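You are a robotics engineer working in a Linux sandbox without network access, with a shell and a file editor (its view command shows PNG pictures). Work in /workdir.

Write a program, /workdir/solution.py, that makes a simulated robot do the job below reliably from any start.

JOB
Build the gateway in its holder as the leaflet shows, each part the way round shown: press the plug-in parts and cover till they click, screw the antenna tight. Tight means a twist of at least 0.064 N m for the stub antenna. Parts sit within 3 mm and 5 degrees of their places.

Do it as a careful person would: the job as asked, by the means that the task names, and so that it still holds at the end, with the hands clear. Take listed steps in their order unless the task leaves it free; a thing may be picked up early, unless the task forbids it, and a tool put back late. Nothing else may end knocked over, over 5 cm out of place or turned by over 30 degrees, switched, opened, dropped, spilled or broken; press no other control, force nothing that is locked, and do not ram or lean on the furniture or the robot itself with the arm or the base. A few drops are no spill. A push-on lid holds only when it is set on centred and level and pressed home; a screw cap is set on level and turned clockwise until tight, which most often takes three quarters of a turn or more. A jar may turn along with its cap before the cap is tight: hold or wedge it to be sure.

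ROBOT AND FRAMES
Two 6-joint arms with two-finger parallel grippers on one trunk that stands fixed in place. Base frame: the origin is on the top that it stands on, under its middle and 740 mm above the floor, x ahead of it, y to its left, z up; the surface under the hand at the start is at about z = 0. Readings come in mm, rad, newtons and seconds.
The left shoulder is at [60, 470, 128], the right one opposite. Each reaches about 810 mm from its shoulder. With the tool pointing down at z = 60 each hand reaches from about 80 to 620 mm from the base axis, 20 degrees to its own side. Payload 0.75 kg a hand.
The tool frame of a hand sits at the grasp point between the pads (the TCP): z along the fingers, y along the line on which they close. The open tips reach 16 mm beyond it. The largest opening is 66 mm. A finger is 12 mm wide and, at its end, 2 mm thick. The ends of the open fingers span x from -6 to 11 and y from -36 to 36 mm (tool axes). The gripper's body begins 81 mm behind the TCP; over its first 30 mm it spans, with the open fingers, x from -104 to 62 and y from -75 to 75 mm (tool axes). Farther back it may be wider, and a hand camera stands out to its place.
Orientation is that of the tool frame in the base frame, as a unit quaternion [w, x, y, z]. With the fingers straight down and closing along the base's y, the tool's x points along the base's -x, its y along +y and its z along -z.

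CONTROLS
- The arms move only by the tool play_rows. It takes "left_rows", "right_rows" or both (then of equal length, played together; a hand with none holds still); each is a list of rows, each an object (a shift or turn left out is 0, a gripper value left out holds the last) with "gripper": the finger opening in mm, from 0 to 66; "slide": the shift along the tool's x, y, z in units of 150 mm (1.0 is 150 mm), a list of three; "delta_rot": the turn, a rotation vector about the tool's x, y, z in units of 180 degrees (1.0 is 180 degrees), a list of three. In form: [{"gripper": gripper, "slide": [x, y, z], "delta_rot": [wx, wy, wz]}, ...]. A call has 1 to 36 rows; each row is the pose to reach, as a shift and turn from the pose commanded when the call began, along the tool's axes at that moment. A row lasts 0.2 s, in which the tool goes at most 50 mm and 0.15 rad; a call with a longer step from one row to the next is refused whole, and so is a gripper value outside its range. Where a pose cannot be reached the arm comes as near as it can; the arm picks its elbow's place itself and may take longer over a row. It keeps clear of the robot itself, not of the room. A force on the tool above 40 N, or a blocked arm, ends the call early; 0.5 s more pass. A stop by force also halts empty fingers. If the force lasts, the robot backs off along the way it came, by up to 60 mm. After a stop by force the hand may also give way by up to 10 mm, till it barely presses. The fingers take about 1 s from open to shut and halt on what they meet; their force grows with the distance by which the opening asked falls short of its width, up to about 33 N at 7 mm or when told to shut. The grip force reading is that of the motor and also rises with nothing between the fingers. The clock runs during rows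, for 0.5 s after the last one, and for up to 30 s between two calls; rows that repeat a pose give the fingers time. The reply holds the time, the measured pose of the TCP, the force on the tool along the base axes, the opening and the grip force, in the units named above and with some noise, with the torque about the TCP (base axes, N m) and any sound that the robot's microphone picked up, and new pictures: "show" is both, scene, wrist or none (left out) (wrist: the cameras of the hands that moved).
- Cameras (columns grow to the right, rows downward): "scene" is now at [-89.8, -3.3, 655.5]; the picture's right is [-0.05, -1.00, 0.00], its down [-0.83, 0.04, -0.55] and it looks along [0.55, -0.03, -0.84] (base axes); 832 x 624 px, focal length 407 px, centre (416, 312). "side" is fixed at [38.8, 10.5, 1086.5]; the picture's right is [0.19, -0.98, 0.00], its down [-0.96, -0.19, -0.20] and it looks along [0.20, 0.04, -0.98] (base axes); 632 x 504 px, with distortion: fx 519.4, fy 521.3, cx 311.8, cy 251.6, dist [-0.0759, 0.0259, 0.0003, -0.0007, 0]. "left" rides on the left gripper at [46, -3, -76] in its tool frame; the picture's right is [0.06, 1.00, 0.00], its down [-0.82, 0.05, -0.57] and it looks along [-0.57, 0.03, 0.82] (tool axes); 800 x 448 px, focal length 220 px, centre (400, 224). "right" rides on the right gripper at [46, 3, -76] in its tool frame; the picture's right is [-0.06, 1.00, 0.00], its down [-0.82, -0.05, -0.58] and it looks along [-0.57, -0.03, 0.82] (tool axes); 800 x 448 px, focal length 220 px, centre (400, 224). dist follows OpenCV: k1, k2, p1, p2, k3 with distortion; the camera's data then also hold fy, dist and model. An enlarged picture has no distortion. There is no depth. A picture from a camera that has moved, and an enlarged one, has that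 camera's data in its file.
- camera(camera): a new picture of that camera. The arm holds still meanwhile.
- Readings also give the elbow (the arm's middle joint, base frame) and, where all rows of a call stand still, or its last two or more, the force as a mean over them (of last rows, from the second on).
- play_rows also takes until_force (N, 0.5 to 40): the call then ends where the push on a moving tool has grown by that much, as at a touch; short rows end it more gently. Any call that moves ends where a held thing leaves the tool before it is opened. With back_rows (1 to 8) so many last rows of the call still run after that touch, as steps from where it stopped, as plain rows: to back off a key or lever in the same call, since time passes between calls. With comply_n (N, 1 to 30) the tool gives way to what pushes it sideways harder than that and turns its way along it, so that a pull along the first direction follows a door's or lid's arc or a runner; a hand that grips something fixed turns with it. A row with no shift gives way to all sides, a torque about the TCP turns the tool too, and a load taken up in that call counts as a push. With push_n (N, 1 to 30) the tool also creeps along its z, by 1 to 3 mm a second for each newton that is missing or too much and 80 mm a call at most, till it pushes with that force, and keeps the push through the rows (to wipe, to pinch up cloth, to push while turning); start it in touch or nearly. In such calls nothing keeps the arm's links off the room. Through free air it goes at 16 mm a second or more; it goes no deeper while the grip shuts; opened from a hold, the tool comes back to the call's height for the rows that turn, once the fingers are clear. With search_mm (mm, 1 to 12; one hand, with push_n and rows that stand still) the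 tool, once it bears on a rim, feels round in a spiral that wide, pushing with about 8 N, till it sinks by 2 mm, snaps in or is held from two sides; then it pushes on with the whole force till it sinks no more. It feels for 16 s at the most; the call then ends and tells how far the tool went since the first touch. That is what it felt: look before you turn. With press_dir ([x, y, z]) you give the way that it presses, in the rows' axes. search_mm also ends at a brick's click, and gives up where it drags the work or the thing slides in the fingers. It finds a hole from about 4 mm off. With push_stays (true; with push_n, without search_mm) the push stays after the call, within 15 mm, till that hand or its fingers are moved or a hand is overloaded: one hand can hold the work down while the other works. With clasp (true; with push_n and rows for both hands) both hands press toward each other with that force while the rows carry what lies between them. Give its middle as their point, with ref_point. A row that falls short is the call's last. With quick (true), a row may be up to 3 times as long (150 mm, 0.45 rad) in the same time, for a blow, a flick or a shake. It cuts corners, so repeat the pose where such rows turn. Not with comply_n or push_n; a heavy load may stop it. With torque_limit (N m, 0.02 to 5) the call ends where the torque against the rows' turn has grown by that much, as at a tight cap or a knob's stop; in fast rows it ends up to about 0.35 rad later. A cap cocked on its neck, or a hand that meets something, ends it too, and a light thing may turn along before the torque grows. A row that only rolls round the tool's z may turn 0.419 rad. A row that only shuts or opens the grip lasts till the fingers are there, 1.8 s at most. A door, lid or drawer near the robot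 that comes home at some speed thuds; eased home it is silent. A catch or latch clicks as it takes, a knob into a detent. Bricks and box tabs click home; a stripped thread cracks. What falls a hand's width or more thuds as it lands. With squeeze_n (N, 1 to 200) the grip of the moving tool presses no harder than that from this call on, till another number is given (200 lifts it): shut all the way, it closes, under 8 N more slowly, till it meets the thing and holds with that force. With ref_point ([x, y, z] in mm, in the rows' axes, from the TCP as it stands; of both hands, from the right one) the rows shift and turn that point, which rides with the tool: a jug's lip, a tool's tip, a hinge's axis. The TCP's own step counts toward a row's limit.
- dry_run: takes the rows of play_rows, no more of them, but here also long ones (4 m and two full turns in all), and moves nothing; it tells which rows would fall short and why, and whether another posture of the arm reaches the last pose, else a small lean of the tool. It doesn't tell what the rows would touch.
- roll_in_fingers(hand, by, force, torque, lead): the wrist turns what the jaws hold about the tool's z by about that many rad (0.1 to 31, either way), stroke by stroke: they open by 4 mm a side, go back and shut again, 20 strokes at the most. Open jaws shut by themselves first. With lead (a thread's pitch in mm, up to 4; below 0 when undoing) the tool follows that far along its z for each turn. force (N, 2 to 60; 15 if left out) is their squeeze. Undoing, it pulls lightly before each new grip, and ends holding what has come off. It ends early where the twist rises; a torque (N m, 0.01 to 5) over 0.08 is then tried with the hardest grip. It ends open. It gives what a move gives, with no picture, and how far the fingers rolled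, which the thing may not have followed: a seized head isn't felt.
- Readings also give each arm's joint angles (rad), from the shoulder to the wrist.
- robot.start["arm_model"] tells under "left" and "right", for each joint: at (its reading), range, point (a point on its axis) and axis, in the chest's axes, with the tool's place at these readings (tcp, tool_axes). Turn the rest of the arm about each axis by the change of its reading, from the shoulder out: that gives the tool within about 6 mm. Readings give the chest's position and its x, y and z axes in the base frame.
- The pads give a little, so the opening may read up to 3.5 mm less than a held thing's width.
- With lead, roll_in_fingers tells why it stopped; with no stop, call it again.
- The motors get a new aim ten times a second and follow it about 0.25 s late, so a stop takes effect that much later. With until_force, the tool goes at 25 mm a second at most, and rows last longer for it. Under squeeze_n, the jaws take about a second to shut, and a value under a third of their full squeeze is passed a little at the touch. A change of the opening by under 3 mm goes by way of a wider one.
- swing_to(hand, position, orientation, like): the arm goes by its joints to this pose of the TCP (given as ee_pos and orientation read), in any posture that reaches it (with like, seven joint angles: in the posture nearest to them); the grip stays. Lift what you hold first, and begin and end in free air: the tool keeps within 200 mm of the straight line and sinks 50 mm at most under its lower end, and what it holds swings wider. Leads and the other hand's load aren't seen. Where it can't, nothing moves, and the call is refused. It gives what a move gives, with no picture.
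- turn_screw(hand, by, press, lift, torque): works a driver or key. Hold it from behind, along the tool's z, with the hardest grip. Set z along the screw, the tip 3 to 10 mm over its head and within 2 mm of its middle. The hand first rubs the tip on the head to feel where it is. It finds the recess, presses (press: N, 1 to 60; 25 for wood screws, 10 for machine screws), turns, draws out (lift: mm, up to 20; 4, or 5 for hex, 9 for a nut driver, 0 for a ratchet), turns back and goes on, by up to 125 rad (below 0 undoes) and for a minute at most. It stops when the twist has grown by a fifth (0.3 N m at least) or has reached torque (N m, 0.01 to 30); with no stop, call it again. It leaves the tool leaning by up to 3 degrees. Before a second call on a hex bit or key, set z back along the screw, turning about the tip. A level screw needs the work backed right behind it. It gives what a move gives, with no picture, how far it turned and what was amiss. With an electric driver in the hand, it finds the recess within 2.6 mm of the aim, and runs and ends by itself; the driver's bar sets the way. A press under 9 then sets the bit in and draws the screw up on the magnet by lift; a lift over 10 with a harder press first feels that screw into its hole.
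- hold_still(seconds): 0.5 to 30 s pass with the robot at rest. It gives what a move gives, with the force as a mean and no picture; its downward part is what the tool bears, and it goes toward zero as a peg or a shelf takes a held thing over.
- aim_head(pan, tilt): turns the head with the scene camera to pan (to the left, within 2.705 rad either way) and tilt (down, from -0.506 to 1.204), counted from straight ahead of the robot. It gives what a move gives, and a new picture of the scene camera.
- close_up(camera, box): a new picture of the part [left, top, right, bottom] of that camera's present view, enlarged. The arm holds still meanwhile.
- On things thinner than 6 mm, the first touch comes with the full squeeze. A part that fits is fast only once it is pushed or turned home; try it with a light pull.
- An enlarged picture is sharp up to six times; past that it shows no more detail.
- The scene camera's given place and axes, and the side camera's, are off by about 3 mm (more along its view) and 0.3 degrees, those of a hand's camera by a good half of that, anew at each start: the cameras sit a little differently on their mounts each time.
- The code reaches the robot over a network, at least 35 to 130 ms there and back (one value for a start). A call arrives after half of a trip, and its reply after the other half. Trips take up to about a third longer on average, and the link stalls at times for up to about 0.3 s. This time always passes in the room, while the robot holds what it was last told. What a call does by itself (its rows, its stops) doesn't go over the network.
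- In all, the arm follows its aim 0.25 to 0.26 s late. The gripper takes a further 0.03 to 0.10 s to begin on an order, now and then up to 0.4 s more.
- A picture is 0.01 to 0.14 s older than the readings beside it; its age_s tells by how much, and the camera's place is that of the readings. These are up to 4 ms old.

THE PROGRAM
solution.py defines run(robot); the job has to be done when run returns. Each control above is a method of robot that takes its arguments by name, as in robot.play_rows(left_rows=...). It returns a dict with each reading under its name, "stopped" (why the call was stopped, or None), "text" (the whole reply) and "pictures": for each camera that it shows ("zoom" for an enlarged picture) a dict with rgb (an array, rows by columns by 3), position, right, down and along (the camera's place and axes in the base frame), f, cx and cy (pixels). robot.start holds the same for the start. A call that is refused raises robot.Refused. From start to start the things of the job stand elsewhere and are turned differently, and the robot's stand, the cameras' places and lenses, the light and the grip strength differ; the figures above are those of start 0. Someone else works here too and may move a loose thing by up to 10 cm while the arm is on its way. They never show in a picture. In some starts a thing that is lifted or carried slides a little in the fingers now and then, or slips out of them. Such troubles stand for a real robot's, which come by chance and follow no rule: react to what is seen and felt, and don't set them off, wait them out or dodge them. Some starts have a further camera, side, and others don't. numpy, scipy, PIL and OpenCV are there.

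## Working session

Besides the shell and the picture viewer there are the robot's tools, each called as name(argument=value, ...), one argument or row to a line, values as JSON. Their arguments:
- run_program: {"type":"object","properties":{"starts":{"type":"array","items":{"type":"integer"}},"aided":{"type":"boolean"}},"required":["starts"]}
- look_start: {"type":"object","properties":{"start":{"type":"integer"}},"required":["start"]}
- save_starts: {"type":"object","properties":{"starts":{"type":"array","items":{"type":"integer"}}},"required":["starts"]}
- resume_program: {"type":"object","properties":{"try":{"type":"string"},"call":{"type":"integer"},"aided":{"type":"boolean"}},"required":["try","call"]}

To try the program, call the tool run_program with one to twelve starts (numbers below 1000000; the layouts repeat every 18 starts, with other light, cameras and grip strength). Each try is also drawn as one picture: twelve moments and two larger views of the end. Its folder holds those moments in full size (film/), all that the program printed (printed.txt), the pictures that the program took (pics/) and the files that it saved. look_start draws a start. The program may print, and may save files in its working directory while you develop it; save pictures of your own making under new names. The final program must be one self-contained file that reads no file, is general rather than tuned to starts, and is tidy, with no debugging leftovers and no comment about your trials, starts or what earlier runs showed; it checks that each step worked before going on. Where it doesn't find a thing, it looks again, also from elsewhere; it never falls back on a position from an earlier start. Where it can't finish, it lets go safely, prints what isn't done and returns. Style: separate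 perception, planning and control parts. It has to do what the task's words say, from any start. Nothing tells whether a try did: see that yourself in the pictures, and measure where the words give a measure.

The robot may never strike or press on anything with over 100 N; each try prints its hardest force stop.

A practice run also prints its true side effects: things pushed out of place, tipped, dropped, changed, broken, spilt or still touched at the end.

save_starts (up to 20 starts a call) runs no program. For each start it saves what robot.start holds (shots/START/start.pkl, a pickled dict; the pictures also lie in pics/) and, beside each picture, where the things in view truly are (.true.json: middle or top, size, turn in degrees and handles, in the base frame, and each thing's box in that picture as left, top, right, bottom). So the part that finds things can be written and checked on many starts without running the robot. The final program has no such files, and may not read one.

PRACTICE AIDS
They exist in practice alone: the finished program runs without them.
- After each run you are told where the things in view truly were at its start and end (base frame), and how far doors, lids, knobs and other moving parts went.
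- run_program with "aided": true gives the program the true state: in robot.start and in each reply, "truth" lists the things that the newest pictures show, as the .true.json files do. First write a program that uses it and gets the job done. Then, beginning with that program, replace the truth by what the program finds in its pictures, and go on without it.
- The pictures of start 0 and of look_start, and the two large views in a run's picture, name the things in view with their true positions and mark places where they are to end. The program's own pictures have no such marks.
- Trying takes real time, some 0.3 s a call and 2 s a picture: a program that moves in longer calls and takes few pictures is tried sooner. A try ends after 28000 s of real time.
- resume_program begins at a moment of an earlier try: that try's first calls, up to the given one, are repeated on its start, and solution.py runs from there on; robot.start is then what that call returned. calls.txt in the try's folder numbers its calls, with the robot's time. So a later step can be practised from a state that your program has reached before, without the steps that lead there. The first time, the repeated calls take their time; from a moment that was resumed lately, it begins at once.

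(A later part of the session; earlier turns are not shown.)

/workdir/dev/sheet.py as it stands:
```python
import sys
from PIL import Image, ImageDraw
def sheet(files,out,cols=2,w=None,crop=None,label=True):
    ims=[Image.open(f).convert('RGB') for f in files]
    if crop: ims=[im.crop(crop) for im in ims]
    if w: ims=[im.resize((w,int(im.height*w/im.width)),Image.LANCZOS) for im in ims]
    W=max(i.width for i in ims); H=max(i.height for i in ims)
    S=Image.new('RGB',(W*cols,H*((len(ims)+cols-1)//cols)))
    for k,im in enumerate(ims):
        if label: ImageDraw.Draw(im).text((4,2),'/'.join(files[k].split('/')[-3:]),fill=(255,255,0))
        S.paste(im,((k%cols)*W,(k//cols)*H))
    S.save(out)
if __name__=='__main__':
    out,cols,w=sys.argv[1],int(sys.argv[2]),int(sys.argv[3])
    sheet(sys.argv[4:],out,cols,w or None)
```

View /workdir/view/a.png

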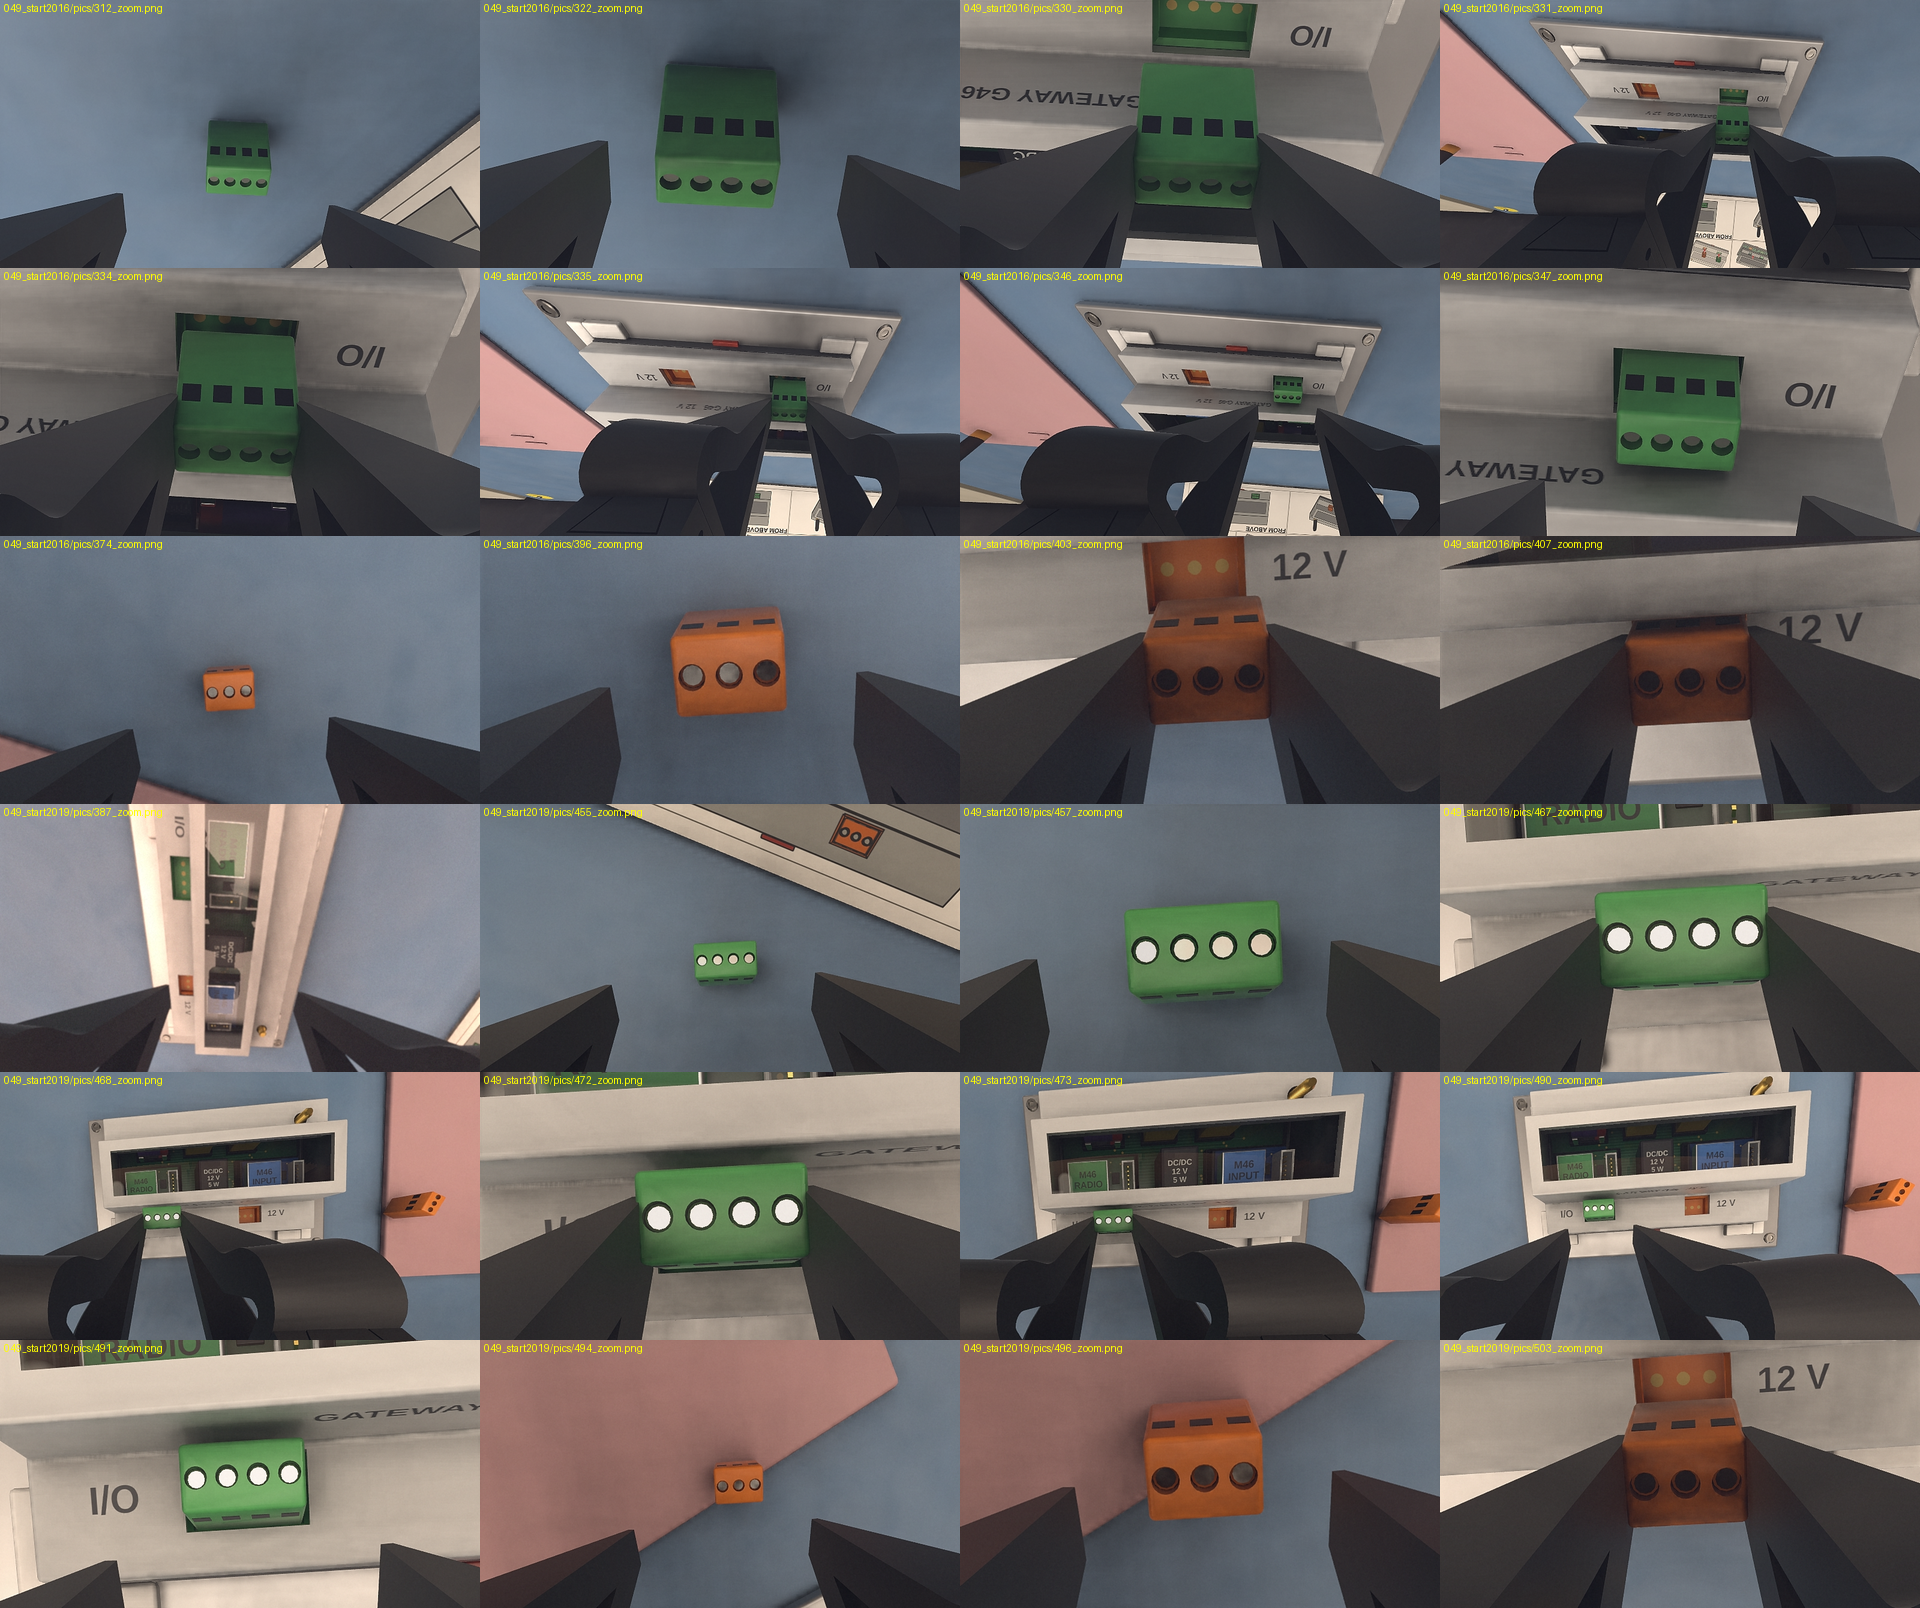

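run_program(
  starts=[2020,2021,2022,2023,2024,2025,2026,2027],
  aided=false,
)

```text
start 2020: the program ran to its end; ended at 863 s after 996 calls; force stops 0; side effects: none; picture: runs/050_start2020/film.png
truly, at the start (base frame, mm): main board middle [61.0, 110.0, 16.0], turned -172.0 degrees; radio module middle [346.0, -386.0, 7.0], turned -26.0 degrees; input module middle [63.0, -316.0, 11.0], turned -167.0 degrees; relay middle [69.0, -107.0, 14.0], turned 54.0 degrees; relay middle [360.0, 116.0, 8.0], turned -94.0 degrees; backup cell middle [363.0, 9.0, 7.0], turned -84.0 degrees; gateway cover middle [301.0, 302.0, 19.0], turned -132.0 degrees; signal terminal middle [73.0, 18.0, 13.0], turned 87.0 degrees; power terminal middle [149.0, -322.0, 8.0], turned 95.0 degrees; stub antenna middle [242.0, -260.0, 35.0], turned -86.0 degrees; gateway leaflet middle [550.0, 60.0, 133.0], turned -79.0 degrees; gateway housing middle [229.0, 50.0, 16.0], turned -90.0 degrees; kitting mat middle [162.0, -190.0, 8.0], turned -86.0 degrees
truly, at the end (base frame, mm): main board middle [230.0, 50.0, 33.0], turned -90.0 degrees; radio module middle [227.0, 97.0, 27.0], turned -90.0 degrees; input module middle [226.0, 3.0, 27.0], turned -90.0 degrees; relay middle [259.0, 22.0, 28.0], turned 90.0 degrees; relay middle [259.0, 58.0, 28.0], turned 90.0 degrees; backup cell middle [259.0, 95.0, 27.0], turned -90.0 degrees; gateway cover middle [230.0, 50.0, 35.0], turned -90.0 degrees; signal terminal middle [199.0, 91.0, 33.0], turned -90.0 degrees; power terminal middle [199.0, 21.0, 33.0], turned 90.0 degrees; stub antenna middle [262.0, -11.0, 70.0], turned -145.0 degrees; kitting mat middle [162.0, -190.0, 8.0], turned -86.0 degrees
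Setback with the radio module: it is not where it was
Setback with the backup cell: it does not sit in the fingers as planned
Setback with the stub antenna: it is not where it was
The gateway is built.

start 2021: the program ran to its end; ended at 600 s after 720 calls; force stops 0; side effects: none; picture: runs/050_start2021/film.png
truly, at the start (base frame, mm): main board middle [27.0, 151.0, 16.0], turned 74.0 degrees; radio module middle [170.0, -311.0, 13.0], turned 71.0 degrees; input module middle [270.0, -106.0, 11.0], turned -13.0 degrees; relay middle [285.0, -407.0, 8.0], turned 62.0 degrees; relay middle [385.0, 97.0, 8.0], turned -93.0 degrees; backup cell middle [355.0, 15.0, 7.0], turned -54.0 degrees; gateway cover middle [324.0, 260.0, 19.0], turned 131.0 degrees; signal terminal middle [40.0, -144.0, 13.0], turned 129.0 degrees; power terminal middle [317.0, -232.0, 21.0], turned 124.0 degrees; stub antenna middle [316.0, -305.0, 35.0], turned -92.0 degrees; gateway housing middle [229.0, 50.0, 16.0], turned -90.0 degrees; gateway leaflet middle [527.0, -65.0, 133.0], turned -90.0 degrees; kitting mat middle [243.0, -228.0, 8.0], turned -92.0 degrees
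truly, at the end (base frame, mm): main board middle [230.0, 51.0, 33.0], turned -90.0 degrees; radio module middle [227.0, 98.0, 27.0], turned -90.0 degrees; input module middle [226.0, 4.0, 27.0], turned -90.0 degrees; relay middle [259.0, 58.0, 28.0], turned -90.0 degrees; relay middle [259.0, 22.0, 28.0], turned 90.0 degrees; backup cell middle [260.0, 95.0, 27.0], turned -90.0 degrees; gateway cover middle [230.0, 50.0, 35.0], turned -90.0 degrees; signal terminal middle [200.0, 91.0, 33.0], turned -90.0 degrees; power terminal middle [199.0, 21.0, 33.0], turned -90.0 degrees; stub antenna middle [262.0, -11.0, 70.0], turned 24.0 degrees; kitting mat middle [243.0, -228.0, 8.0], turned -92.0 degrees
The gateway is built.

start 2022: the program ran to its end; ended at 659 s after 479 calls; force stops 0; side effects: none; picture: runs/050_start2022/film.png
truly, at the start (base frame, mm): main board middle [178.0, 285.0, 16.0], turned 75.0 degrees; radio module middle [477.0, -143.0, 7.0], turned -97.0 degrees; input module middle [431.0, -377.0, 15.0], turned 146.0 degrees; relay middle [58.0, -340.0, 8.0], turned -16.0 degrees; relay middle [303.0, -166.0, 12.0], turned 79.0 degrees; backup cell middle [425.0, -165.0, 7.0], turned 155.0 degrees; gateway cover middle [336.0, 205.0, 19.0], turned -3.0 degrees; signal terminal middle [277.0, -216.0, 13.0], turned -122.0 degrees; power terminal middle [238.0, -156.0, 13.0], turned -68.0 degrees; stub antenna middle [426.0, -436.0, 35.0], turned -88.0 degrees; gateway housing middle [329.0, -50.0, 16.0], turned -90.0 degrees; kitting mat middle [348.0, -364.0, 8.0], turned -88.0 degrees; gateway leaflet middle [646.0, -59.0, 133.0], turned -101.0 degrees
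truly, at the end (base frame, mm): main board middle [330.0, -50.0, 33.0], turned -91.0 degrees; radio module middle [327.0, -3.0, 27.0], turned -91.0 degrees; input module middle [326.0, -97.0, 27.0], turned -91.0 degrees; relay middle [359.0, -78.0, 28.0], turned -91.0 degrees; relay middle [359.0, -42.0, 28.0], turned 89.0 degrees; backup cell middle [359.0, -5.0, 28.0], turned -91.0 degrees; gateway cover middle [330.0, -50.0, 35.0], turned -90.0 degrees; signal terminal middle [299.0, -9.0, 33.0], turned 89.0 degrees; power terminal middle [299.0, -79.0, 33.0], turned 89.0 degrees; stub antenna middle [361.0, -111.0, 70.0], turned 167.0 degrees; kitting mat middle [348.0, -364.0, 8.0], turned -88.0 degrees
The gateway is built.

start 2023: the program ran to its end; ended at 720 s after 817 calls; force stops 0; side effects: none; picture: runs/050_start2023/film.png
truly, at the start (base frame, mm): main board middle [111.0, 204.0, 16.0], turned -41.0 degrees; radio module middle [129.0, -96.0, 7.0], turned -142.0 degrees; input module middle [253.0, -130.0, 11.0], turned 51.0 degrees; relay middle [249.0, 45.0, 7.0], turned 107.0 degrees; relay middle [225.0, -344.0, 8.0], turned 45.0 degrees; backup cell middle [489.0, -313.0, 11.0], turned 5.0 degrees; gateway cover middle [399.0, 411.0, 19.0], turned -126.0 degrees; signal terminal middle [497.0, -261.0, 6.0], turned -179.0 degrees; power terminal middle [472.0, -109.0, 19.0], turned -117.0 degrees; stub antenna middle [450.0, -290.0, 35.0], turned -90.0 degrees; gateway housing middle [329.0, 50.0, 16.0], turned -90.0 degrees; gateway leaflet middle [647.0, -11.0, 133.0], turned -81.0 degrees; kitting mat middle [375.0, -215.0, 8.0], turned -90.0 degrees
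truly, at the end (base frame, mm): main board middle [331.0, 51.0, 33.0], turned -90.0 degrees; radio module middle [327.0, 98.0, 27.0], turned -90.0 degrees; input module middle [327.0, 4.0, 27.0], turned -90.0 degrees; relay middle [360.0, 58.0, 28.0], turned 90.0 degrees; relay middle [360.0, 22.0, 28.0], turned -90.0 degrees; backup cell middle [360.0, 95.0, 27.0], turned -90.0 degrees; gateway cover middle [330.0, 50.0, 35.0], turned -90.0 degrees; signal terminal middle [300.0, 91.0, 33.0], turned -90.0 degrees; power terminal middle [300.0, 21.0, 33.0], turned -90.0 degrees; stub antenna middle [363.0, -11.0, 70.0], turned 27.0 degrees; kitting mat middle [374.0, -215.0, 8.0], turned -90.0 degrees
Setback with the backup cell: it does not click
The gateway is built.

start 2024: the program ran to its end; ended at 762 s after 750 calls; force stops 0; side effects: none; picture: runs/050_start2024/film.png
truly, at the start (base frame, mm): main board middle [200.0, 236.0, 16.0], turned 104.0 degrees; radio module middle [580.0, -203.0, 7.0], turned 7.0 degrees; input module middle [447.0, -118.0, 11.0], turned -156.0 degrees; relay middle [258.0, -210.0, 14.0], turned -68.0 degrees; relay middle [124.0, -98.0, 8.0], turned 86.0 degrees; backup cell middle [616.0, -311.0, 7.0], turned -112.0 degrees; gateway cover middle [413.0, 297.0, 19.0], turned 74.0 degrees; signal terminal middle [516.0, -117.0, 13.0], turned -152.0 degrees; power terminal middle [327.0, -267.0, 19.0], turned -120.0 degrees; stub antenna middle [426.0, -307.0, 35.0], turned -82.0 degrees; gateway housing middle [329.0, 50.0, 16.0], turned -90.0 degrees; gateway leaflet middle [655.0, 110.0, 133.0], turned -91.0 degrees
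truly, at the end (base frame, mm): main board middle [330.0, 50.0, 33.0], turned -90.0 degrees; radio module middle [327.0, 98.0, 27.0], turned -90.0 degrees; input module middle [327.0, 4.0, 27.0], turned -90.0 degrees; relay middle [359.0, 58.0, 28.0], turned 90.0 degrees; relay middle [359.0, 22.0, 28.0], turned -91.0 degrees; backup cell middle [360.0, 95.0, 27.0], turned -90.0 degrees; gateway cover middle [330.0, 50.0, 35.0], turned -90.0 degrees; signal terminal middle [300.0, 91.0, 33.0], turned 90.0 degrees; power terminal middle [299.0, 21.0, 33.0], turned -91.0 degrees; stub antenna middle [362.0, -11.0, 70.0], turned 22.0 degrees; kitting mat middle [342.0, -242.0, 8.0], turned -82.0 degrees
Setback with the backup cell: it does not click
The gateway is built.

start 2025: the program ran to its end; ended at 773 s after 675 calls; force stops 0; side effects: none; picture: runs/050_start2025/film.png
truly, at the start (base frame, mm): main board middle [132.0, 147.0, 16.0], turned -71.0 degrees; radio module middle [460.0, -156.0, 11.0], turned 15.0 degrees; input module middle [512.0, -268.0, 7.0], turned 39.0 degrees; relay middle [390.0, -225.0, 15.0], turned -150.0 degrees; relay middle [431.0, 179.0, 8.0], turned 75.0 degrees; backup cell middle [475.0, 26.0, 7.0], turned 94.0 degrees; gateway cover middle [408.0, 305.0, 19.0], turned -92.0 degrees; signal terminal middle [321.0, -263.0, 19.0], turned -92.0 degrees; power terminal middle [439.0, -12.0, 13.0], turned -49.0 degrees; stub antenna middle [404.0, -315.0, 35.0], turned -93.0 degrees; gateway housing middle [329.0, 50.0, 16.0], turned -90.0 degrees; kitting mat middle [334.0, -235.0, 8.0], turned -93.0 degrees; gateway leaflet middle [664.0, -4.0, 133.0], turned -99.0 degrees
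truly, at the end (base frame, mm): main board middle [330.0, 51.0, 33.0], turned -90.0 degrees; radio module middle [327.0, 98.0, 27.0], turned -90.0 degrees; input module middle [327.0, 4.0, 27.0], turned -90.0 degrees; relay middle [359.0, 22.0, 28.0], turned 89.0 degrees; relay middle [359.0, 58.0, 28.0], turned 90.0 degrees; backup cell middle [360.0, 95.0, 27.0], turned -90.0 degrees; gateway cover middle [330.0, 50.0, 35.0], turned -90.0 degrees; signal terminal middle [300.0, 91.0, 33.0], turned 90.0 degrees; power terminal middle [299.0, 21.0, 33.0], turned -90.0 degrees; stub antenna middle [362.0, -11.0, 70.0], turned 22.0 degrees; kitting mat middle [332.0, -235.0, 8.0], turned -94.0 degrees
The gateway is built.

start 2026: the program ran to its end; ended at 839 s after 803 calls; force stops 0; side effects: none; picture: runs/050_start2026/film.png
truly, at the start (base frame, mm): main board middle [194.0, 277.0, 16.0], turned -161.0 degrees; radio module middle [609.0, -303.0, 7.0], turned 33.0 degrees; input module middle [356.0, -283.0, 13.0], turned -101.0 degrees; relay middle [226.0, -373.0, 8.0], turned 59.0 degrees; relay middle [424.0, 16.0, 8.0], turned 0.0 degrees; backup cell middle [509.0, -44.0, 7.0], turned 22.0 degrees; gateway cover middle [412.0, 298.0, 19.0], turned 70.0 degrees; signal terminal middle [162.0, -4.0, 13.0], turned 44.0 degrees; power terminal middle [325.0, -70.0, 8.0], turned 105.0 degrees; stub antenna middle [415.0, -295.0, 35.0], turned -90.0 degrees; gateway housing middle [329.0, 50.0, 16.0], turned -90.0 degrees; kitting mat middle [340.0, -220.0, 8.0], turned -90.0 degrees; gateway leaflet middle [663.0, 34.0, 133.0], turned -91.0 degrees
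truly, at the end (base frame, mm): main board middle [331.0, 51.0, 33.0], turned -90.0 degrees; radio module middle [327.0, 98.0, 27.0], turned -90.0 degrees; input module middle [327.0, 4.0, 27.0], turned -90.0 degrees; relay middle [360.0, 59.0, 28.0], turned -89.0 degrees; relay middle [360.0, 23.0, 28.0], turned 90.0 degrees; backup cell middle [360.0, 96.0, 28.0], turned -90.0 degrees; gateway cover middle [330.0, 50.0, 35.0], turned -90.0 degrees; signal terminal middle [300.0, 91.0, 33.0], turned -90.0 degrees; power terminal middle [300.0, 21.0, 33.0], turned -90.0 degrees; stub antenna middle [363.0, -10.0, 70.0], turned -178.0 degrees; kitting mat middle [340.0, -220.0, 8.0], turned -90.0 degrees
The gateway is built.

start 2027: the program ran to its end; ended at 712 s after 868 calls; force stops 0; side effects: none; picture: runs/050_start2027/film.png
truly, at the start (base frame, mm): main board middle [83.0, 231.0, 16.0], turned -139.0 degrees; radio module middle [27.0, -103.0, 7.0], turned 132.0 degrees; input module middle [338.0, -367.0, 7.0], turned -98.0 degrees; relay middle [494.0, -240.0, 8.0], turned -87.0 degrees; relay middle [271.0, -344.0, 8.0], turned -162.0 degrees; backup cell middle [427.0, 12.0, 7.0], turned 144.0 degrees; gateway cover middle [367.0, 408.0, 19.0], turned -123.0 degrees; signal terminal middle [429.0, -50.0, 13.0], turned 3.0 degrees; power terminal middle [230.0, -116.0, 19.0], turned 97.0 degrees; stub antenna middle [348.0, -228.0, 35.0], turned -92.0 degrees; gateway housing middle [279.0, 100.0, 16.0], turned -90.0 degrees; kitting mat middle [275.0, -151.0, 8.0], turned -92.0 degrees; gateway leaflet middle [605.0, 43.0, 133.0], turned -88.0 degrees
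truly, at the end (base frame, mm): main board middle [280.0, 100.0, 33.0], turned -91.0 degrees; radio module middle [277.0, 147.0, 27.0], turned -90.0 degrees; input module middle [276.0, 53.0, 27.0], turned -91.0 degrees; relay middle [309.0, 108.0, 28.0], turned -90.0 degrees; relay middle [309.0, 72.0, 28.0], turned 90.0 degrees; backup cell middle [310.0, 145.0, 27.0], turned -91.0 degrees; gateway cover middle [280.0, 100.0, 35.0], turned -90.0 degrees; signal terminal middle [249.0, 141.0, 33.0], turned 90.0 degrees; power terminal middle [249.0, 71.0, 33.0], turned 89.0 degrees; stub antenna middle [311.0, 39.0, 70.0], turned 176.0 degrees
Setback with the backup cell: it does not sit in the fingers as planned
The gateway is built.
```

```bash
cd /workdir; cat src/f_eyes.py src/g_plan.py
```

```text
# ======================================================================================
# Perception: taking pictures for a purpose
# ======================================================================================


class Eyes:
    """The scene camera and the two hand cameras."""

    def __init__(self, robot):
        self.robot = robot
        pictures = robot.start["pictures"]
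        self.balance = {name: white_balance(picture) for name, picture in pictures.items()}
        self.lenses = {name: View(picture) for name, picture in pictures.items()}
        self.mounts = {}

    def whole(self, camera, camera_pose=None):
        return View(self.robot.camera(camera=camera)["pictures"][camera], self.balance[camera], camera_pose)

    def close_up(self, camera, points, camera_pose=None):
        """An enlarged view that holds the given points."""
        lens = self.lenses[camera]
        pixels = lens.pixels(apply(inverse(lens.pose if camera_pose is None else camera_pose), points))
        low, high = np.clip(pixels.min(0), 0, lens.size), np.clip(pixels.max(0), 0, lens.size)
        half = lens.size / 2 * np.clip(((high - low) / lens.size).max(), 1 / 6, 1)
        if half[0] > 0.45 * lens.size[0]:
            return self.whole(camera, camera_pose)
        middle = np.clip((low + high) / 2, half, lens.size - half)
        box = [int(round(side)) for side in np.r_[middle - half, middle + half]]
        return View(self.robot.close_up(camera=camera, box=box)["pictures"]["zoom"], self.balance[camera], camera_pose)

    def find_mount(self, arm):
        """Works out where a hand's camera sits from how it sees the fingers. The arm is still where it began."""
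        told = inverse(arm.reading) @ self.lenses[arm.side].pose
        fingers = finger_model(arm.gap)
        tips = around(FINGERTIP, (12, arm.gap / 2 + 10, 12))
        sights = [(View(self.robot.start["pictures"][arm.side], self.balance[arm.side], told), ()),
                  (self.close_up(arm.side, tips, told), ())]
        rough = Fit(fingers, sights[:1], np.eye(4), stiffness(3, 0.2), (12, 8, 5, 3), up=-UP)
        fit = Fit(fingers, sights, rough.pose, stiffness(3, 0.2), (5, 3), prior=np.eye(4), up=-UP)
        self.mounts[arm.side] = inverse(fit.pose) @ told

    def from_hand(self, arm, points=None):
        """A view of a hand's camera, and the fingers that stand in it."""
        tool = arm.tool
        camera_pose = tool @ self.mounts[arm.side]
        view = self.whole(arm.side, camera_pose) if points is None else self.close_up(arm.side, points, camera_pose)
        return view, [(finger_model(arm.gap), tool)]

    def lying(self, arm, thing, things):
        """The pose of a loose thing under a hand, or None if it is not there."""
        kind, middle, leeway = thing.kind, thing.middle, 18
        view, fingers = self.from_hand(arm, around(middle, np.r_[[0.4 * kind.span + leeway] * 2, kind.size[2] / 2]))
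        others = fingers + placed(things, without=thing)
        guesses = [thing.pose] + (resting_poses(kind, np.r_[middle[:2], kind.lowest(thing.pose)]) if kind.small else [])
        sighting = recognise(view, kind, guesses, leeway, others, supports_near(middle, kind, things, thing), 8.0)
        fit = best_fit(view, kind, tippings(view, kind, sighting.pose), others, stiffness(8, 6))
        edges = max(sighting.edges, fit.score)
        return kind.tidied(fit.pose) if edges > 0.55 and sighting.fill > (0.12 if edges < 0.72 else 0.0) else None

    def again(self, arm, kind, place, others=()):
        """The fit of a thing that a hand's camera saw a moment ago."""
        view, fingers = self.from_hand(arm, apply(place, around(kind.middle, kind.size / 2 + 7)))
        return best_fit(view, kind, tippings(view, kind, place), fingers + list(others), stiffness(3, 3), place)

    def held(self, arm, kind, in_tool):
        """The fit of a part in the fingers, starting from its expected pose in the tool's frame."""
        expected = arm.tool @ in_tool
        view, fingers = self.from_hand(arm, apply(expected, around(kind.middle, kind.size / 2 + 7)))
        weights = stiffness((3, 0.7, 3), (2, 8, 2), arm.tool)
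        starts = tippings(view, kind, expected) + [Sighting(view, kind, expected, fingers, 3.0).pose]
        fit = best_fit(view, kind, starts, fingers, weights, expected)
        if fit.score < 0.5:
            pads, (across, closing, along) = apply(arm.tool, FINGERTIP - (0, 0, 3)), arm.tool[:3, :3].T
            starts = [shift(*(across * x + along * z)) @ swung(expected, pads, closing * angle)
                      for angle in np.linspace(-1, 1, 7) * (1.0 if kind.small else 0.4)
                      for x, z in ((0, 0), (0, 4), (-4, 1), (4, 1))]
            fit = best_fit(view, kind, starts + [fit.pose], fingers, weights)
        return fit

    def fixed(self, arm, kind, place, load=(), leeway=0):
        """The fit of a thing whose true pose is known, as a hand's camera shows it."""
        view, fingers = self.from_hand(arm, apply(place, around(kind.middle, kind.size / 2 + 4 + leeway)))
        others = fingers + list(load)
        starts, searches = [place], [(7, 4, 3)]
        if leeway:
            starts.append(Patch(view, apply(place, kind.middle), kind.span, leeway, others).slide(kind, place)[1])
            searches.append((20, 12, 7, 4, 3))
        weights = stiffness(leeway + 2, 3 if leeway else 0.7)
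        return max((Fit(kind.model, [(view, others)], start, weights, reaches, prior=place)
                    for start, reaches in itertools.product(starts, searches)), key=lambda fit: fit.support)


def around(point, reach):
    """The corners of a box about a point."""
    return point + np.array(list(itertools.product((-1, 1), repeat=3))) * reach


def placed(things, without=None):
    return [(thing.kind.model, thing.pose) for thing in things if thing.pose is not None and thing is not without]


def supports_near(spot, kind, things, without=None):
    """The known things on which a thing seen at a spot may be lying."""
    near = [thing for thing in things if thing.pose is not None and thing.kind is not LEAFLET and thing is not without
            and np.linalg.norm((thing.middle - spot)[:2]) < (thing.kind.span + kind.span) / 2 + 30]
    return placed(thing for thing in near if thing.fitted or not (thing.kind.small and kind.small))


def levelled(view, kind, place):
    """A big thing's pose, laid flat on the table and still in the same line of sight."""
    middle = view.on_level(view.project(apply(place, kind.middle)), kind.middle[2])
    return kind.resting(np.eye(4), heading(place[:3, 0]), np.r_[middle[:2], 0.0])


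class Search:
    """Looks for lost things in what one camera shows."""

    def __init__(self, view, close_up, things, fixtures, radius=math.inf):
        self.view, self.close_up, self.things, self.fixtures = view, close_up, things, fixtures
        self.map = ColourMap(view, radius)
        for model, place in fixtures:
            self.map.explain(model, place, wholly=True)
        for thing in things:
            if thing.pose is not None:
                self.map.explain(thing.kind.model, thing.pose, wholly=thing.kind is LEAFLET)

    def find(self, thing):
        """Sets a thing's pose from the best sighting at the likely spots, if there is a sure one."""
        kind, found, best = thing.kind, None, 0.0
        spots = [(spot, 25 if kind.small else 55) for spot in self.map.spots(kind, 4)]
        if thing.lost_at is not None:
            below = self.view.on_level(self.view.project(np.r_[thing.lost_at[:2], min(thing.lost_at[2], 45)]), 3.0)
            if self.view.shows(self.view.project(below), 10):
                spots.insert(min(len(spots), 1), (below, 55))
        for spot, leeway in spots:
            view, sighting = self.leaflet(spot) if kind is LEAFLET else self.part(kind, spot, leeway)
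            if sighting.sure and sighting.edges > best and self.is_credible(thing, sighting.pose):
                flat = not kind.small and lean(sighting.pose[:3, 2]) < 4 and kind.lowest(sighting.pose) < 12
                found = levelled(view, kind, sighting.pose) if flat or kind is LEAFLET else sighting.pose
                best = sighting.edges
            if best > 0.78 or (found is not None and kind is LEAFLET):
                break
        if found is not None:
            thing.pose = found
            self.map.explain(kind.model, found, wholly=kind is LEAFLET)

    def part(self, kind, spot, leeway):
        view = self.close_up(around(spot + UP * kind.middle[2], np.r_[[0.4 * kind.span + leeway] * 2, 0]))
        others, supports = placed(self.things) + self.fixtures, supports_near(spot, kind, self.things)
        return view, recognise(view, kind, resting_poses(kind, spot), leeway, others, supports)

    def leaflet(self, spot):
        for leeway in (200, 60):
            facing = heading(spot) - 90
            guesses = [LEAFLET.resting(np.eye(4), facing + yaw, spot) for yaw in range(-45, 46, 5)]
            sighting = recognise(self.view, LEAFLET, guesses, leeway)
            spot = np.r_[apply(sighting.pose, LEAFLET.middle)[:2], 0.0]
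        return self.view, sighting

    def is_taken(self, kind, place):
        """Whether a known thing of the same sort is already there."""
        return any(np.linalg.norm(thing.middle - apply(place, kind.middle)) < 9
                   for thing in self.things if thing.pose is not None and thing.kind.small and kind.small)

    def is_credible(self, thing, place):
        """Whether a thing can be there: nothing else is, and it has not twice been sought there in vain."""
        middle = apply(place, thing.kind.middle)
        return not self.is_taken(thing.kind, place) and sum(np.linalg.norm(middle - p) < 8 for p in thing.not_at) < 2


# ======================================================================================
# Planning: reach, clearance, grips and routes
# ======================================================================================

FAR = 30.0
LOOK_BACK = {True: 40.0, False: 60.0}
HOVER = 28.0
STEEPEST = 56.0
LANES = ((0, 0, 700), (110, 0, 700), (110, 260, 700), (130, 260, 470), (180, 260, 470), (130, 260, 370),
         (220, 260, 330), (330, 260, 300))


class Chain:
    """An arm's kinematics. The joints are waist, shoulder and elbow, and the wrist's twist, pitch and roll."""

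    LOW, HIGH = np.array([-2.4, -1.0, 0.36, -1.7, 0.25, -2.93]), np.array([2.4, 1.35, 2.75, 1.7, 2.1, 2.93])
    RESERVE = np.array([0.2, 0.05, 0.15, 0.2, 0.08, 0.1])

    def __init__(self, description, chest):
        points = np.vstack([np.array(description["point"], float)[[1, 3, 5]], description["tcp"]])
        self.base = chest @ shift(*points[0])
        self.upper, self.fore, self.hand = (float(length) for length in np.linalg.norm(np.diff(points, axis=0), axis=1))
        self.shoulder, self.to_base = self.base[:3, 3], inverse(self.base)

    def tool_at(self, joints):
        waist, shoulder, elbow, twist, pitch, roll = np.degrees(joints)
        return (self.base @ about("z", waist) @ about("y", shoulder) @ shift(z=self.upper) @ about("y", elbow)
                @ shift(z=self.fore) @ about("z", twist) @ about("y", pitch) @ about("z", roll) @ shift(z=self.hand))

    def joints_for(self, tool):
        """The joints for a pose; for one beyond reach, those of the stretched arm."""
        local = self.to_base @ tool
        x, y, z = local[:3, 3] - self.hand * local[:3, 2]
        waist, out = math.atan2(y, x), math.hypot(x, y)
        cosine = (out ** 2 + z ** 2 - self.upper ** 2 - self.fore ** 2) / (2 * self.upper * self.fore)
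        elbow = math.acos(max(-1.0, min(cosine, 1.0)))
        bend = math.atan2(self.fore * math.sin(elbow), self.upper + self.fore * math.cos(elbow))
        shoulder = math.atan2(out, z) - bend
        rest = (turn((0, 0, waist)) @ turn((0, shoulder + elbow, 0))).T @ local[:3, :3]
        return np.array([waist, shoulder, elbow, math.atan2(rest[1, 2], rest[0, 2]),
                         math.acos(max(-1.0, min(rest[2, 2], 1.0))), math.atan2(rest[2, 1], -rest[2, 0])])

    def jacobian(self, joints, point=(0, 0, 0)):
        """How a point of the tool's frame shifts and turns with each joint."""
        here = self.tool_at(joints) @ shift(*point)
        changes = [difference(self.tool_at(joints + step) @ shift(*point), here) for step in np.eye(6) * 1e-4]
        return np.array(changes).T * 1e4

    def strain(self, joints):
        """A cost that grows near the limits of the joints and is infinite beyond them."""
        spare = np.minimum(joints - self.LOW, self.HIGH - joints)
        return math.inf if spare.min() < 0 else float(np.sum(np.maximum(1 - spare / 0.4, 0) ** 2) * 3)


class Bulk:
    """A model's solids and points on their edges, for measuring clearance."""

    def __init__(self, model, spacing):
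        solids = [solid for solid in model.solids if not solid.flat]
        self.normals = np.vstack([solid.normals for solid in solids])
        self.offsets = np.concatenate([solid.offsets for solid in solids])
        self.firsts = np.cumsum([0] + [len(solid.offsets) for solid in solids[:-1]])
        self.points = model.skin(spacing)
        self.low, self.high = self.points.min(0) - FAR, self.points.max(0) + FAR

    def distance(self, points):
        near = points[np.all((points > self.low) & (points < self.high), axis=1)]
        if not len(near):
            return FAR
        return min(FAR, float(np.maximum.reduceat(near @ self.normals.T - self.offsets, self.firsts, axis=1).min()))

    def clearance(self, other, other_in_self):
        return min(self.distance(apply(other_in_self, other.points)),
                   other.distance(apply(inverse(other_in_self), self.points)))


@functools.lru_cache(maxsize=None)
def bulk_of(kind):
    return Bulk(kind.bulk, 3.0 if kind.small else 20.0 if kind is LEAFLET else 6.0)


@functools.lru_cache(maxsize=None)
def finger_bulk(gap):
    return Bulk(finger_model(gap), 4.0)


GRIPPER_BULK = Bulk(gripper_model(), 14.0)


class Room:
    """All that a hand has to keep clear of."""

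    def __init__(self, stand, things, without=None, offset=np.eye(4)):
        self.obstacles = [(stand, inverse(offset))] + [(bulk_of(thing.kind), inverse(offset @ thing.pose))
                                                       for thing in things
                                                       if thing.pose is not None and thing is not without]

    def clearance(self, bulk, place, floor=0.0):
        points = apply(place, bulk.points)
        nearest = float(points[:, 2].min()) - floor
        for obstacle, to_obstacle in self.obstacles:
            nearest = min(nearest, obstacle.clearance(bulk, to_obstacle @ place))
        return min(nearest, FAR)

    def crowding(self, tool, gap, floor=0.0):
        """A cost that grows as a hand comes near things and is infinite where it would touch them."""
        fingers = self.clearance(finger_bulk(round(gap)), tool, floor)
        body = self.clearance(GRIPPER_BULK, tool, floor + 3)
        if fingers < 0.3 or body < 4:
            return math.inf
        return 4 * max(1 - fingers / 4, 0) ** 2 + 6 * max(1 - body / 22, 0) ** 2


class Grip:
    """One way to hold a part: the tool's pose in the part's frame."""

    def __init__(self, tool, width, spare, cost):
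        self.tool, self.width, self.spare, self.cost = tool, width, spare, cost
        self.axial = lean(-tool[:3, 2]) < 1


@functools.lru_cache(maxsize=None)
def grips_of(kind):
    grips, over = [], about("y", 180)
    for centre, axis, width, spare, poorness in kind.holds:
        yaws = range(0, 360, 30) if kind is ANTENNA else (90, 270) if axis == "x" else (0, 180)
        tilts = range(-180, 180, 10) if kind.small else range(-30, 31, 10)
        for yaw, tilt in itertools.product(yaws, (0, -40, 40, -50, 50, -90, 90) if kind is ANTENNA else tilts):
            corner = 5 * abs(math.sin(math.radians(tilt))) * (abs(tilt) <= 60)
            tip = FINGERTIP * (0, 0, 1) if kind is ANTENNA and not tilt else FINGERTIP
            tool = shift(*centre) @ shift(z=corner) @ about("z", yaw) @ over @ about("y", tilt) @ shift(*-tip)
            if bulk_of(kind).clearance(finger_bulk(round(width + 4)), tool) > 0:
                cost = poorness + min(abs(tilt), 60) ** 2 / 800
                grips.append(Grip(tool, width, spare, cost + (12 if kind is ANTENNA and tilt else 0)))
    return grips


class Move:
    """How one arm takes a part from where it lies to its seat, or else to a better place on the table."""

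    def __init__(self, arm, grip, target, final, cost):
        self.arm, self.grip, self.target, self.final, self.cost = arm, grip, target, final, cost
        self.opening = self.release = grip.width + 6
        self.in_guides = False


def is_upright(tool):
    """Whether a tool points down steeply enough, with its fingers about level."""
    return tool[2, 2] < -math.cos(math.radians(STEEPEST)) and abs(tool[2, 1]) < 0.55


def toward_body(arm, tool):
    """The way from a hand to the mast or its arm's foot if it is near one of them, else None."""
    for axis, radius in ((arm.chain.shoulder, 195), (np.zeros(3), 170)):
        for way in (axis - apply(tool, [(0, 0, 0), (0, 0, -110)])) * (1, 1, 0):
            if np.linalg.norm(way) < radius:
                return unit(way)
    return None


def hiddenness(point, tool):
    """A cost for a point that lies on the far side of the fingers from the hand's camera."""
    return 0.0 if point is None else max((tool[:3, 3] - point)[:2] @ tool[:2, 0] - 15, 0) / 25


def look_pose(kind, grasp):
    return grasp @ shift(z=-LOOK_BACK[kind.small])


def stations(kind, grasp):
    """The poses of a hand that takes a part: looking, gripping, and lifting."""
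    return look_pose(kind, grasp), grasp, shift(z=kind.entry + HOVER) @ grasp


def seats_of(kind, seat):
    """The poses in which a part sits the right way round in its seat."""
    return [seat @ about("z", yaw) for yaw in range(0, 360, 30 if kind is ANTENNA else kind.period)]


def nearest_seat(kind, seat, place):
    return min(seats_of(kind, seat), key=lambda other: apart(other, place)[1])


def offset_from(kind, seat, place):
    """How far a part is from its seat: sideways (mm), upward (mm) and by turn (degrees)."""
    local = inverse(seat) @ place
    axis = kind.axis
    angle = (apart(nearest_seat(kind, seat, place), place)[1] if axis is None
             else math.degrees(math.acos(np.clip(local[axis, axis], -1, 1))))
    step = apply(local, kind.middle) - kind.middle
    return float(np.linalg.norm(step[:2])), float(step[2]), angle


def is_in_guides(kind, seat, place):
    """Whether a small part stands in its socket or on its post, so that it only needs to be made fast."""
    aside, above, angle = offset_from(kind, seat, place)
    slack = 3.0 if kind.wedges else 2.0 if kind is ANTENNA else 1.0
    return kind.small and aside < 1.8 * slack and angle < 4 * slack and above < kind.entry + 1


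class Planner:
    """Chooses the arm, the grip and, where no single move will do, a place to set the part down between."""

    def __init__(self, arms, stand, things):
        self.arms, self.stand, self.things = arms, Bulk(stand, 15.0), things

    def room(self, without=None, offset=np.eye(4)):
        return Room(self.stand, self.things, without, offset)

    def reach(self, arm, grip, kind, place):
        """The cost of holding a part at a pose and above it, leaving aside what is in the way."""
        tool = place @ grip.tool
        if not is_upright(tool):
            return math.inf
        stretch = max(np.linalg.norm((tool[:3, 3] - arm.chain.shoulder)[:2]) - 560, 0) / 20
        strain = max(arm.chain.strain(arm.aim(station)) for station in stations(kind, tool))
        return strain + stretch + lean(-tool[:3, 2]) ** 2 / 1500

    @staticmethod
    def meets_body(arm, kind, tool):
        """Whether the robot would keep a hand, with a little to spare, from holding a part at a pose or above it."""
        way = toward_body(arm, tool)
        if way is None:
            return False
        goals = [arm.aim(shift(*way * 5) @ place) for place in stations(kind, tool)]
        aloft = np.r_[goals[0][0], -0.1, 1.7, 0, 1.5, goals[0][5]]
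        path = np.vstack([np.linspace(arm.goal, aloft, 7)[1:], np.linspace(aloft, goals[0], 5)[1:-1], goals])
        return arm.is_refused(path, len(goals))

    def allows(self, arm, tool, part):
        """Whether an arm that holds a part can take this pose without touching anything."""
        room = self.room(part)
        return (is_upright(tool) and arm.reaches(arm.aim(tool)) and room.clearance(GRIPPER_BULK, tool) > 2
                and room.clearance(finger_bulk(round(arm.gap + 2)), tool, -3.0) > -0.5)

    def ways(self, kind, places, room, spare, landmark=None):
        """All moves that can hold a part at one of these poses, by (arm, grip), best with a landmark in sight."""
        moves = {}
        for arm, grip in itertools.product(self.arms, grips_of(kind)):
            costs = [self.reach(arm, grip, kind, place) + hiddenness(landmark, place @ grip.tool) for place in places]
            for cost, place in sorted(zip(costs, places), key=lambda option: option[0])[:4]:
                if cost < math.inf:
                    tool, floor = place @ grip.tool, min(kind.lowest(place), 6.0)
                    cost += max(room.crowding(p, grip.width + spare, floor) for p in (tool, tool @ shift(z=-20)))
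                    if cost < (moves[arm, grip].cost if (arm, grip) in moves else math.inf):
                        if not self.meets_body(arm, kind, tool):
                            moves[arm, grip] = Move(arm, grip, place, True, cost)
        return moves

    def plan(self, part, seat, bare, near=None, offset=np.eye(4)):
        """The next move for a part, or None. near is an arm that had best stay as it stands."""
        kind, room = part.kind, self.room(part)
        source_room = self.room(part, offset)
        picks = self.ways(kind, [part.pose], source_room, 6)
        for move in picks.values():
            grasp = part.pose @ move.grip.tool
            repeats = sum(arm is move.arm and np.all(np.less(apart(tool, grasp), (15, 8))) for arm, tool in part.tried)
            move.cost += move.grip.cost + 1.5 * repeats
            if move.arm is near:
                move.cost += min(apart(grasp, near.tool)[1] / 12, 4)
            elif near is not None:
                move.cost += 4 if toward_body(move.arm, grasp) is None else 20
        seated = is_in_guides(kind, seat, part.pose)
        fits = self.ways(kind, [nearest_seat(kind, seat, part.pose)] if seated else seats_of(kind, seat), room, 4,
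                         (seat @ inverse(part.seat))[:3, 3])
        moves = [Move(*key, fits[key].target, True, picks[key].cost + fits[key].cost) for key in picks
                 if key in fits and (key[1].axial or not (seated and kind is ANTENNA))]
        cheapest = min((move.cost for move in moves), default=math.inf)
        if picks and not seated and cheapest > (40 if kind is ANTENNA else 9):
            moves += self.detours(part, picks, fits, room, bare, needed=not moves)
        if not moves:
            return None
        move = min(moves, key=lambda m: m.cost)
        move.opening = self.opening(move.grip, part.pose, source_room, move.grip.spare)
        move.release, move.in_guides = self.opening(move.grip, move.target, room, 12), seated
        return move

    @staticmethod
    def opening(grip, place, room, most):
        """How wide the fingers may open round a part without coming near other things."""
        for spare in range(most, 6, -3):
            if room.clearance(finger_bulk(min(round(grip.width + spare), 66)), place @ grip.tool, -FAR) > 3:
                return grip.width + spare
        return grip.width + 6

    def detours(self, part, picks, fits, room, bare, needed):
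        """Moves that stand a part where it can be taken to its seat, or else lay it where it can be stood up."""
        kind, found = part.kind, []
        stages = [(kind.rests[0], list(fits.values()))] if kind is not ANTENNA else []
        for rest in kind.rests[1:] if needed else ():
            for side in (rest, inverse(rest)):
                stages.append((side, [Move(arm, grip, None, False, 8) for arm in self.arms for grip in grips_of(kind)
                                      if is_upright(grip.tool) and is_upright(side @ grip.tool)
                                      and (kind is not ANTENNA or (arm, grip) in fits)]))
        for rest, onward in stages:
            legs = [sorted((m for m in picks.values() if is_upright(rest @ m.grip.tool)), key=lambda m: m.cost)[:10],
                    sorted(onward, key=lambda m: m.cost + m.grip.cost)[:16]]
            if all(legs) and not found:
                found = self.stagings(kind, rest, legs, room, bare)
        return found

    def stagings(self, kind, rest, legs, room, bare):
        """Moves to bare spots where one of the first leg's grips sets a part down and one of the second's takes it."""
        spots = [np.array([x, y, 0.0]) for x in range(70, 500, 35) for y in range(-420, 421, 35)]
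        spots = [spot for spot in spots if all(any(220 < np.linalg.norm((spot - m.arm.chain.shoulder)[:2]) < 570
                                                   for m in leg) for leg in legs)]
        spots = [spot for spot in spots if bare(spot, 0.5 * kind.span + 14)]
        options, found = [], []
        for spot, yaw in itertools.product(spots[::len(spots) // 24 + 1], range(0, 360, 30)):
            place = kind.resting(rest, yaw, spot)
            ranked = [sorted(((m.cost + extra * m.grip.cost + self.reach(m.arm, m.grip, kind, place), m) for m in leg),
                             key=lambda entry: entry[0])[:3] for extra, leg in enumerate(legs)]
            cramped = 2.0 * (np.linalg.norm(spot) < 180)
            options.append((sum(leg[0][0] for leg in ranked) + cramped, cramped, place, ranked))
        for _, cramped, place, ranked in sorted(options, key=lambda option: option[0])[:50]:
            best = [min(((cost + room.crowding(place @ m.grip.tool, m.grip.width + 12), m) for cost, m in leg),
                        key=lambda entry: entry[0]) for leg in ranked]
            cost = best[0][0] + best[1][0] + 4 * (1 - room.clearance(bulk_of(kind), place, -FAR) / FAR)
            if cost < math.inf and not any(self.meets_body(m.arm, kind, place @ m.grip.tool) for _, m in best):
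                found.append(Move(best[0][1].arm, best[0][1].grip, place, False, cost + cramped + 6))
        return found

    def route(self, arm, tool, gap, part=None, in_tool=None):
        """Joint waypoints from where an arm is to a pose, clear of everything, or None."""
        room, start, end = self.room(part), arm.joints, arm.aim(tool)
        bulks = [(finger_bulk(round(gap)), np.eye(4)), (GRIPPER_BULK, np.eye(4))]
        bulks += [] if part is None else [(bulk_of(part.kind), in_tool)]
        best, best_spare = None, -math.inf
        for lane in LANES:
            waypoints = [start, self.in_lane(arm, start, *lane), self.in_lane(arm, end, *lane), end]
            legs = list(zip(waypoints, waypoints[1:]))
            poses = [arm.tool_at(joints) for a, b in legs
                     for joints in np.linspace(a, b, int(np.abs(b - a) @ (500, 500, 400, 120, 120, 80) / 25) + 2)[1:]]
            spare = math.inf
            for place in poses:
                wanted = min(22, 2 + 0.35 * min(apart(place, arm.tool)[0], apart(place, tool)[0]))
                spare = min([spare] + [room.clearance(bulk, place @ inner, 6.0) - wanted for bulk, inner in bulks])
                if spare < best_spare:
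                    break
            if spare > best_spare and any(toward_body(arm, place) is not None for place in poses):
                spare -= 100 * arm.is_refused(np.vstack([np.linspace(a, b, 11)[1:] for a, b in legs]), 30)
            if spare >= 0:
                return waypoints[1:]
            if spare > best_spare:
                best, best_spare = waypoints[1:], spare
        return best if best_spare > -14 else None

    @staticmethod
    def in_lane(arm, joints, height, nearest, farthest):
        """Joints that lift the tool to a height and bring it into a range of distances from the shoulder."""
        tool = arm.tool_at(joints)
        outward = (tool[:3, 3] - arm.chain.shoulder) * (1, 1, 0)
        distance = np.linalg.norm(outward)
        if tool[2, 3] >= height and nearest <= distance <= farthest:
            return joints
        for inward in np.arange(distance - np.clip(distance, nearest, farthest), distance - 150, 12):
            drawn = arm.aim(shift(*(UP * max(height - tool[2, 3], 0) - unit(outward) * inward)) @ tool)
            if arm.chain.strain(drawn) < math.inf and np.abs(drawn - joints).max() < 1.8:
                return drawn
        return joints
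```

```bash
cd /workdir; cat > dev/purple.py <<'EOF'
import sys,glob,numpy as np
from PIL import Image
for f in sorted(glob.glob(sys.argv[1]+'/pics/*_zoom.png')+glob.glob(sys.argv[1]+'/pics/*_left.png')+glob.glob(sys.argv[1]+'/pics/*_right.png'),key=lambda s:int(s.split('/')[-1].split('_')[0])):
    a=np.asarray(Image.open(f).convert('RGB')).astype(float)
    r,g,b=a[...,0],a[...,1],a[...,2]
    m=(r>g*1.15)&(b>r*1.15)&(b>g*1.45)&(b>30)
    if m.mean()>float(sys.argv[2]): print(f)
EOF
python3 dev/sheet.py view/a.png 4 480 $(python3 dev/purple.py runs/050_start2020 0.004 | head -12) $(python3 dev/purple.py runs/050_start2027 0.004 | head -12)
```

```text
(no output)
```

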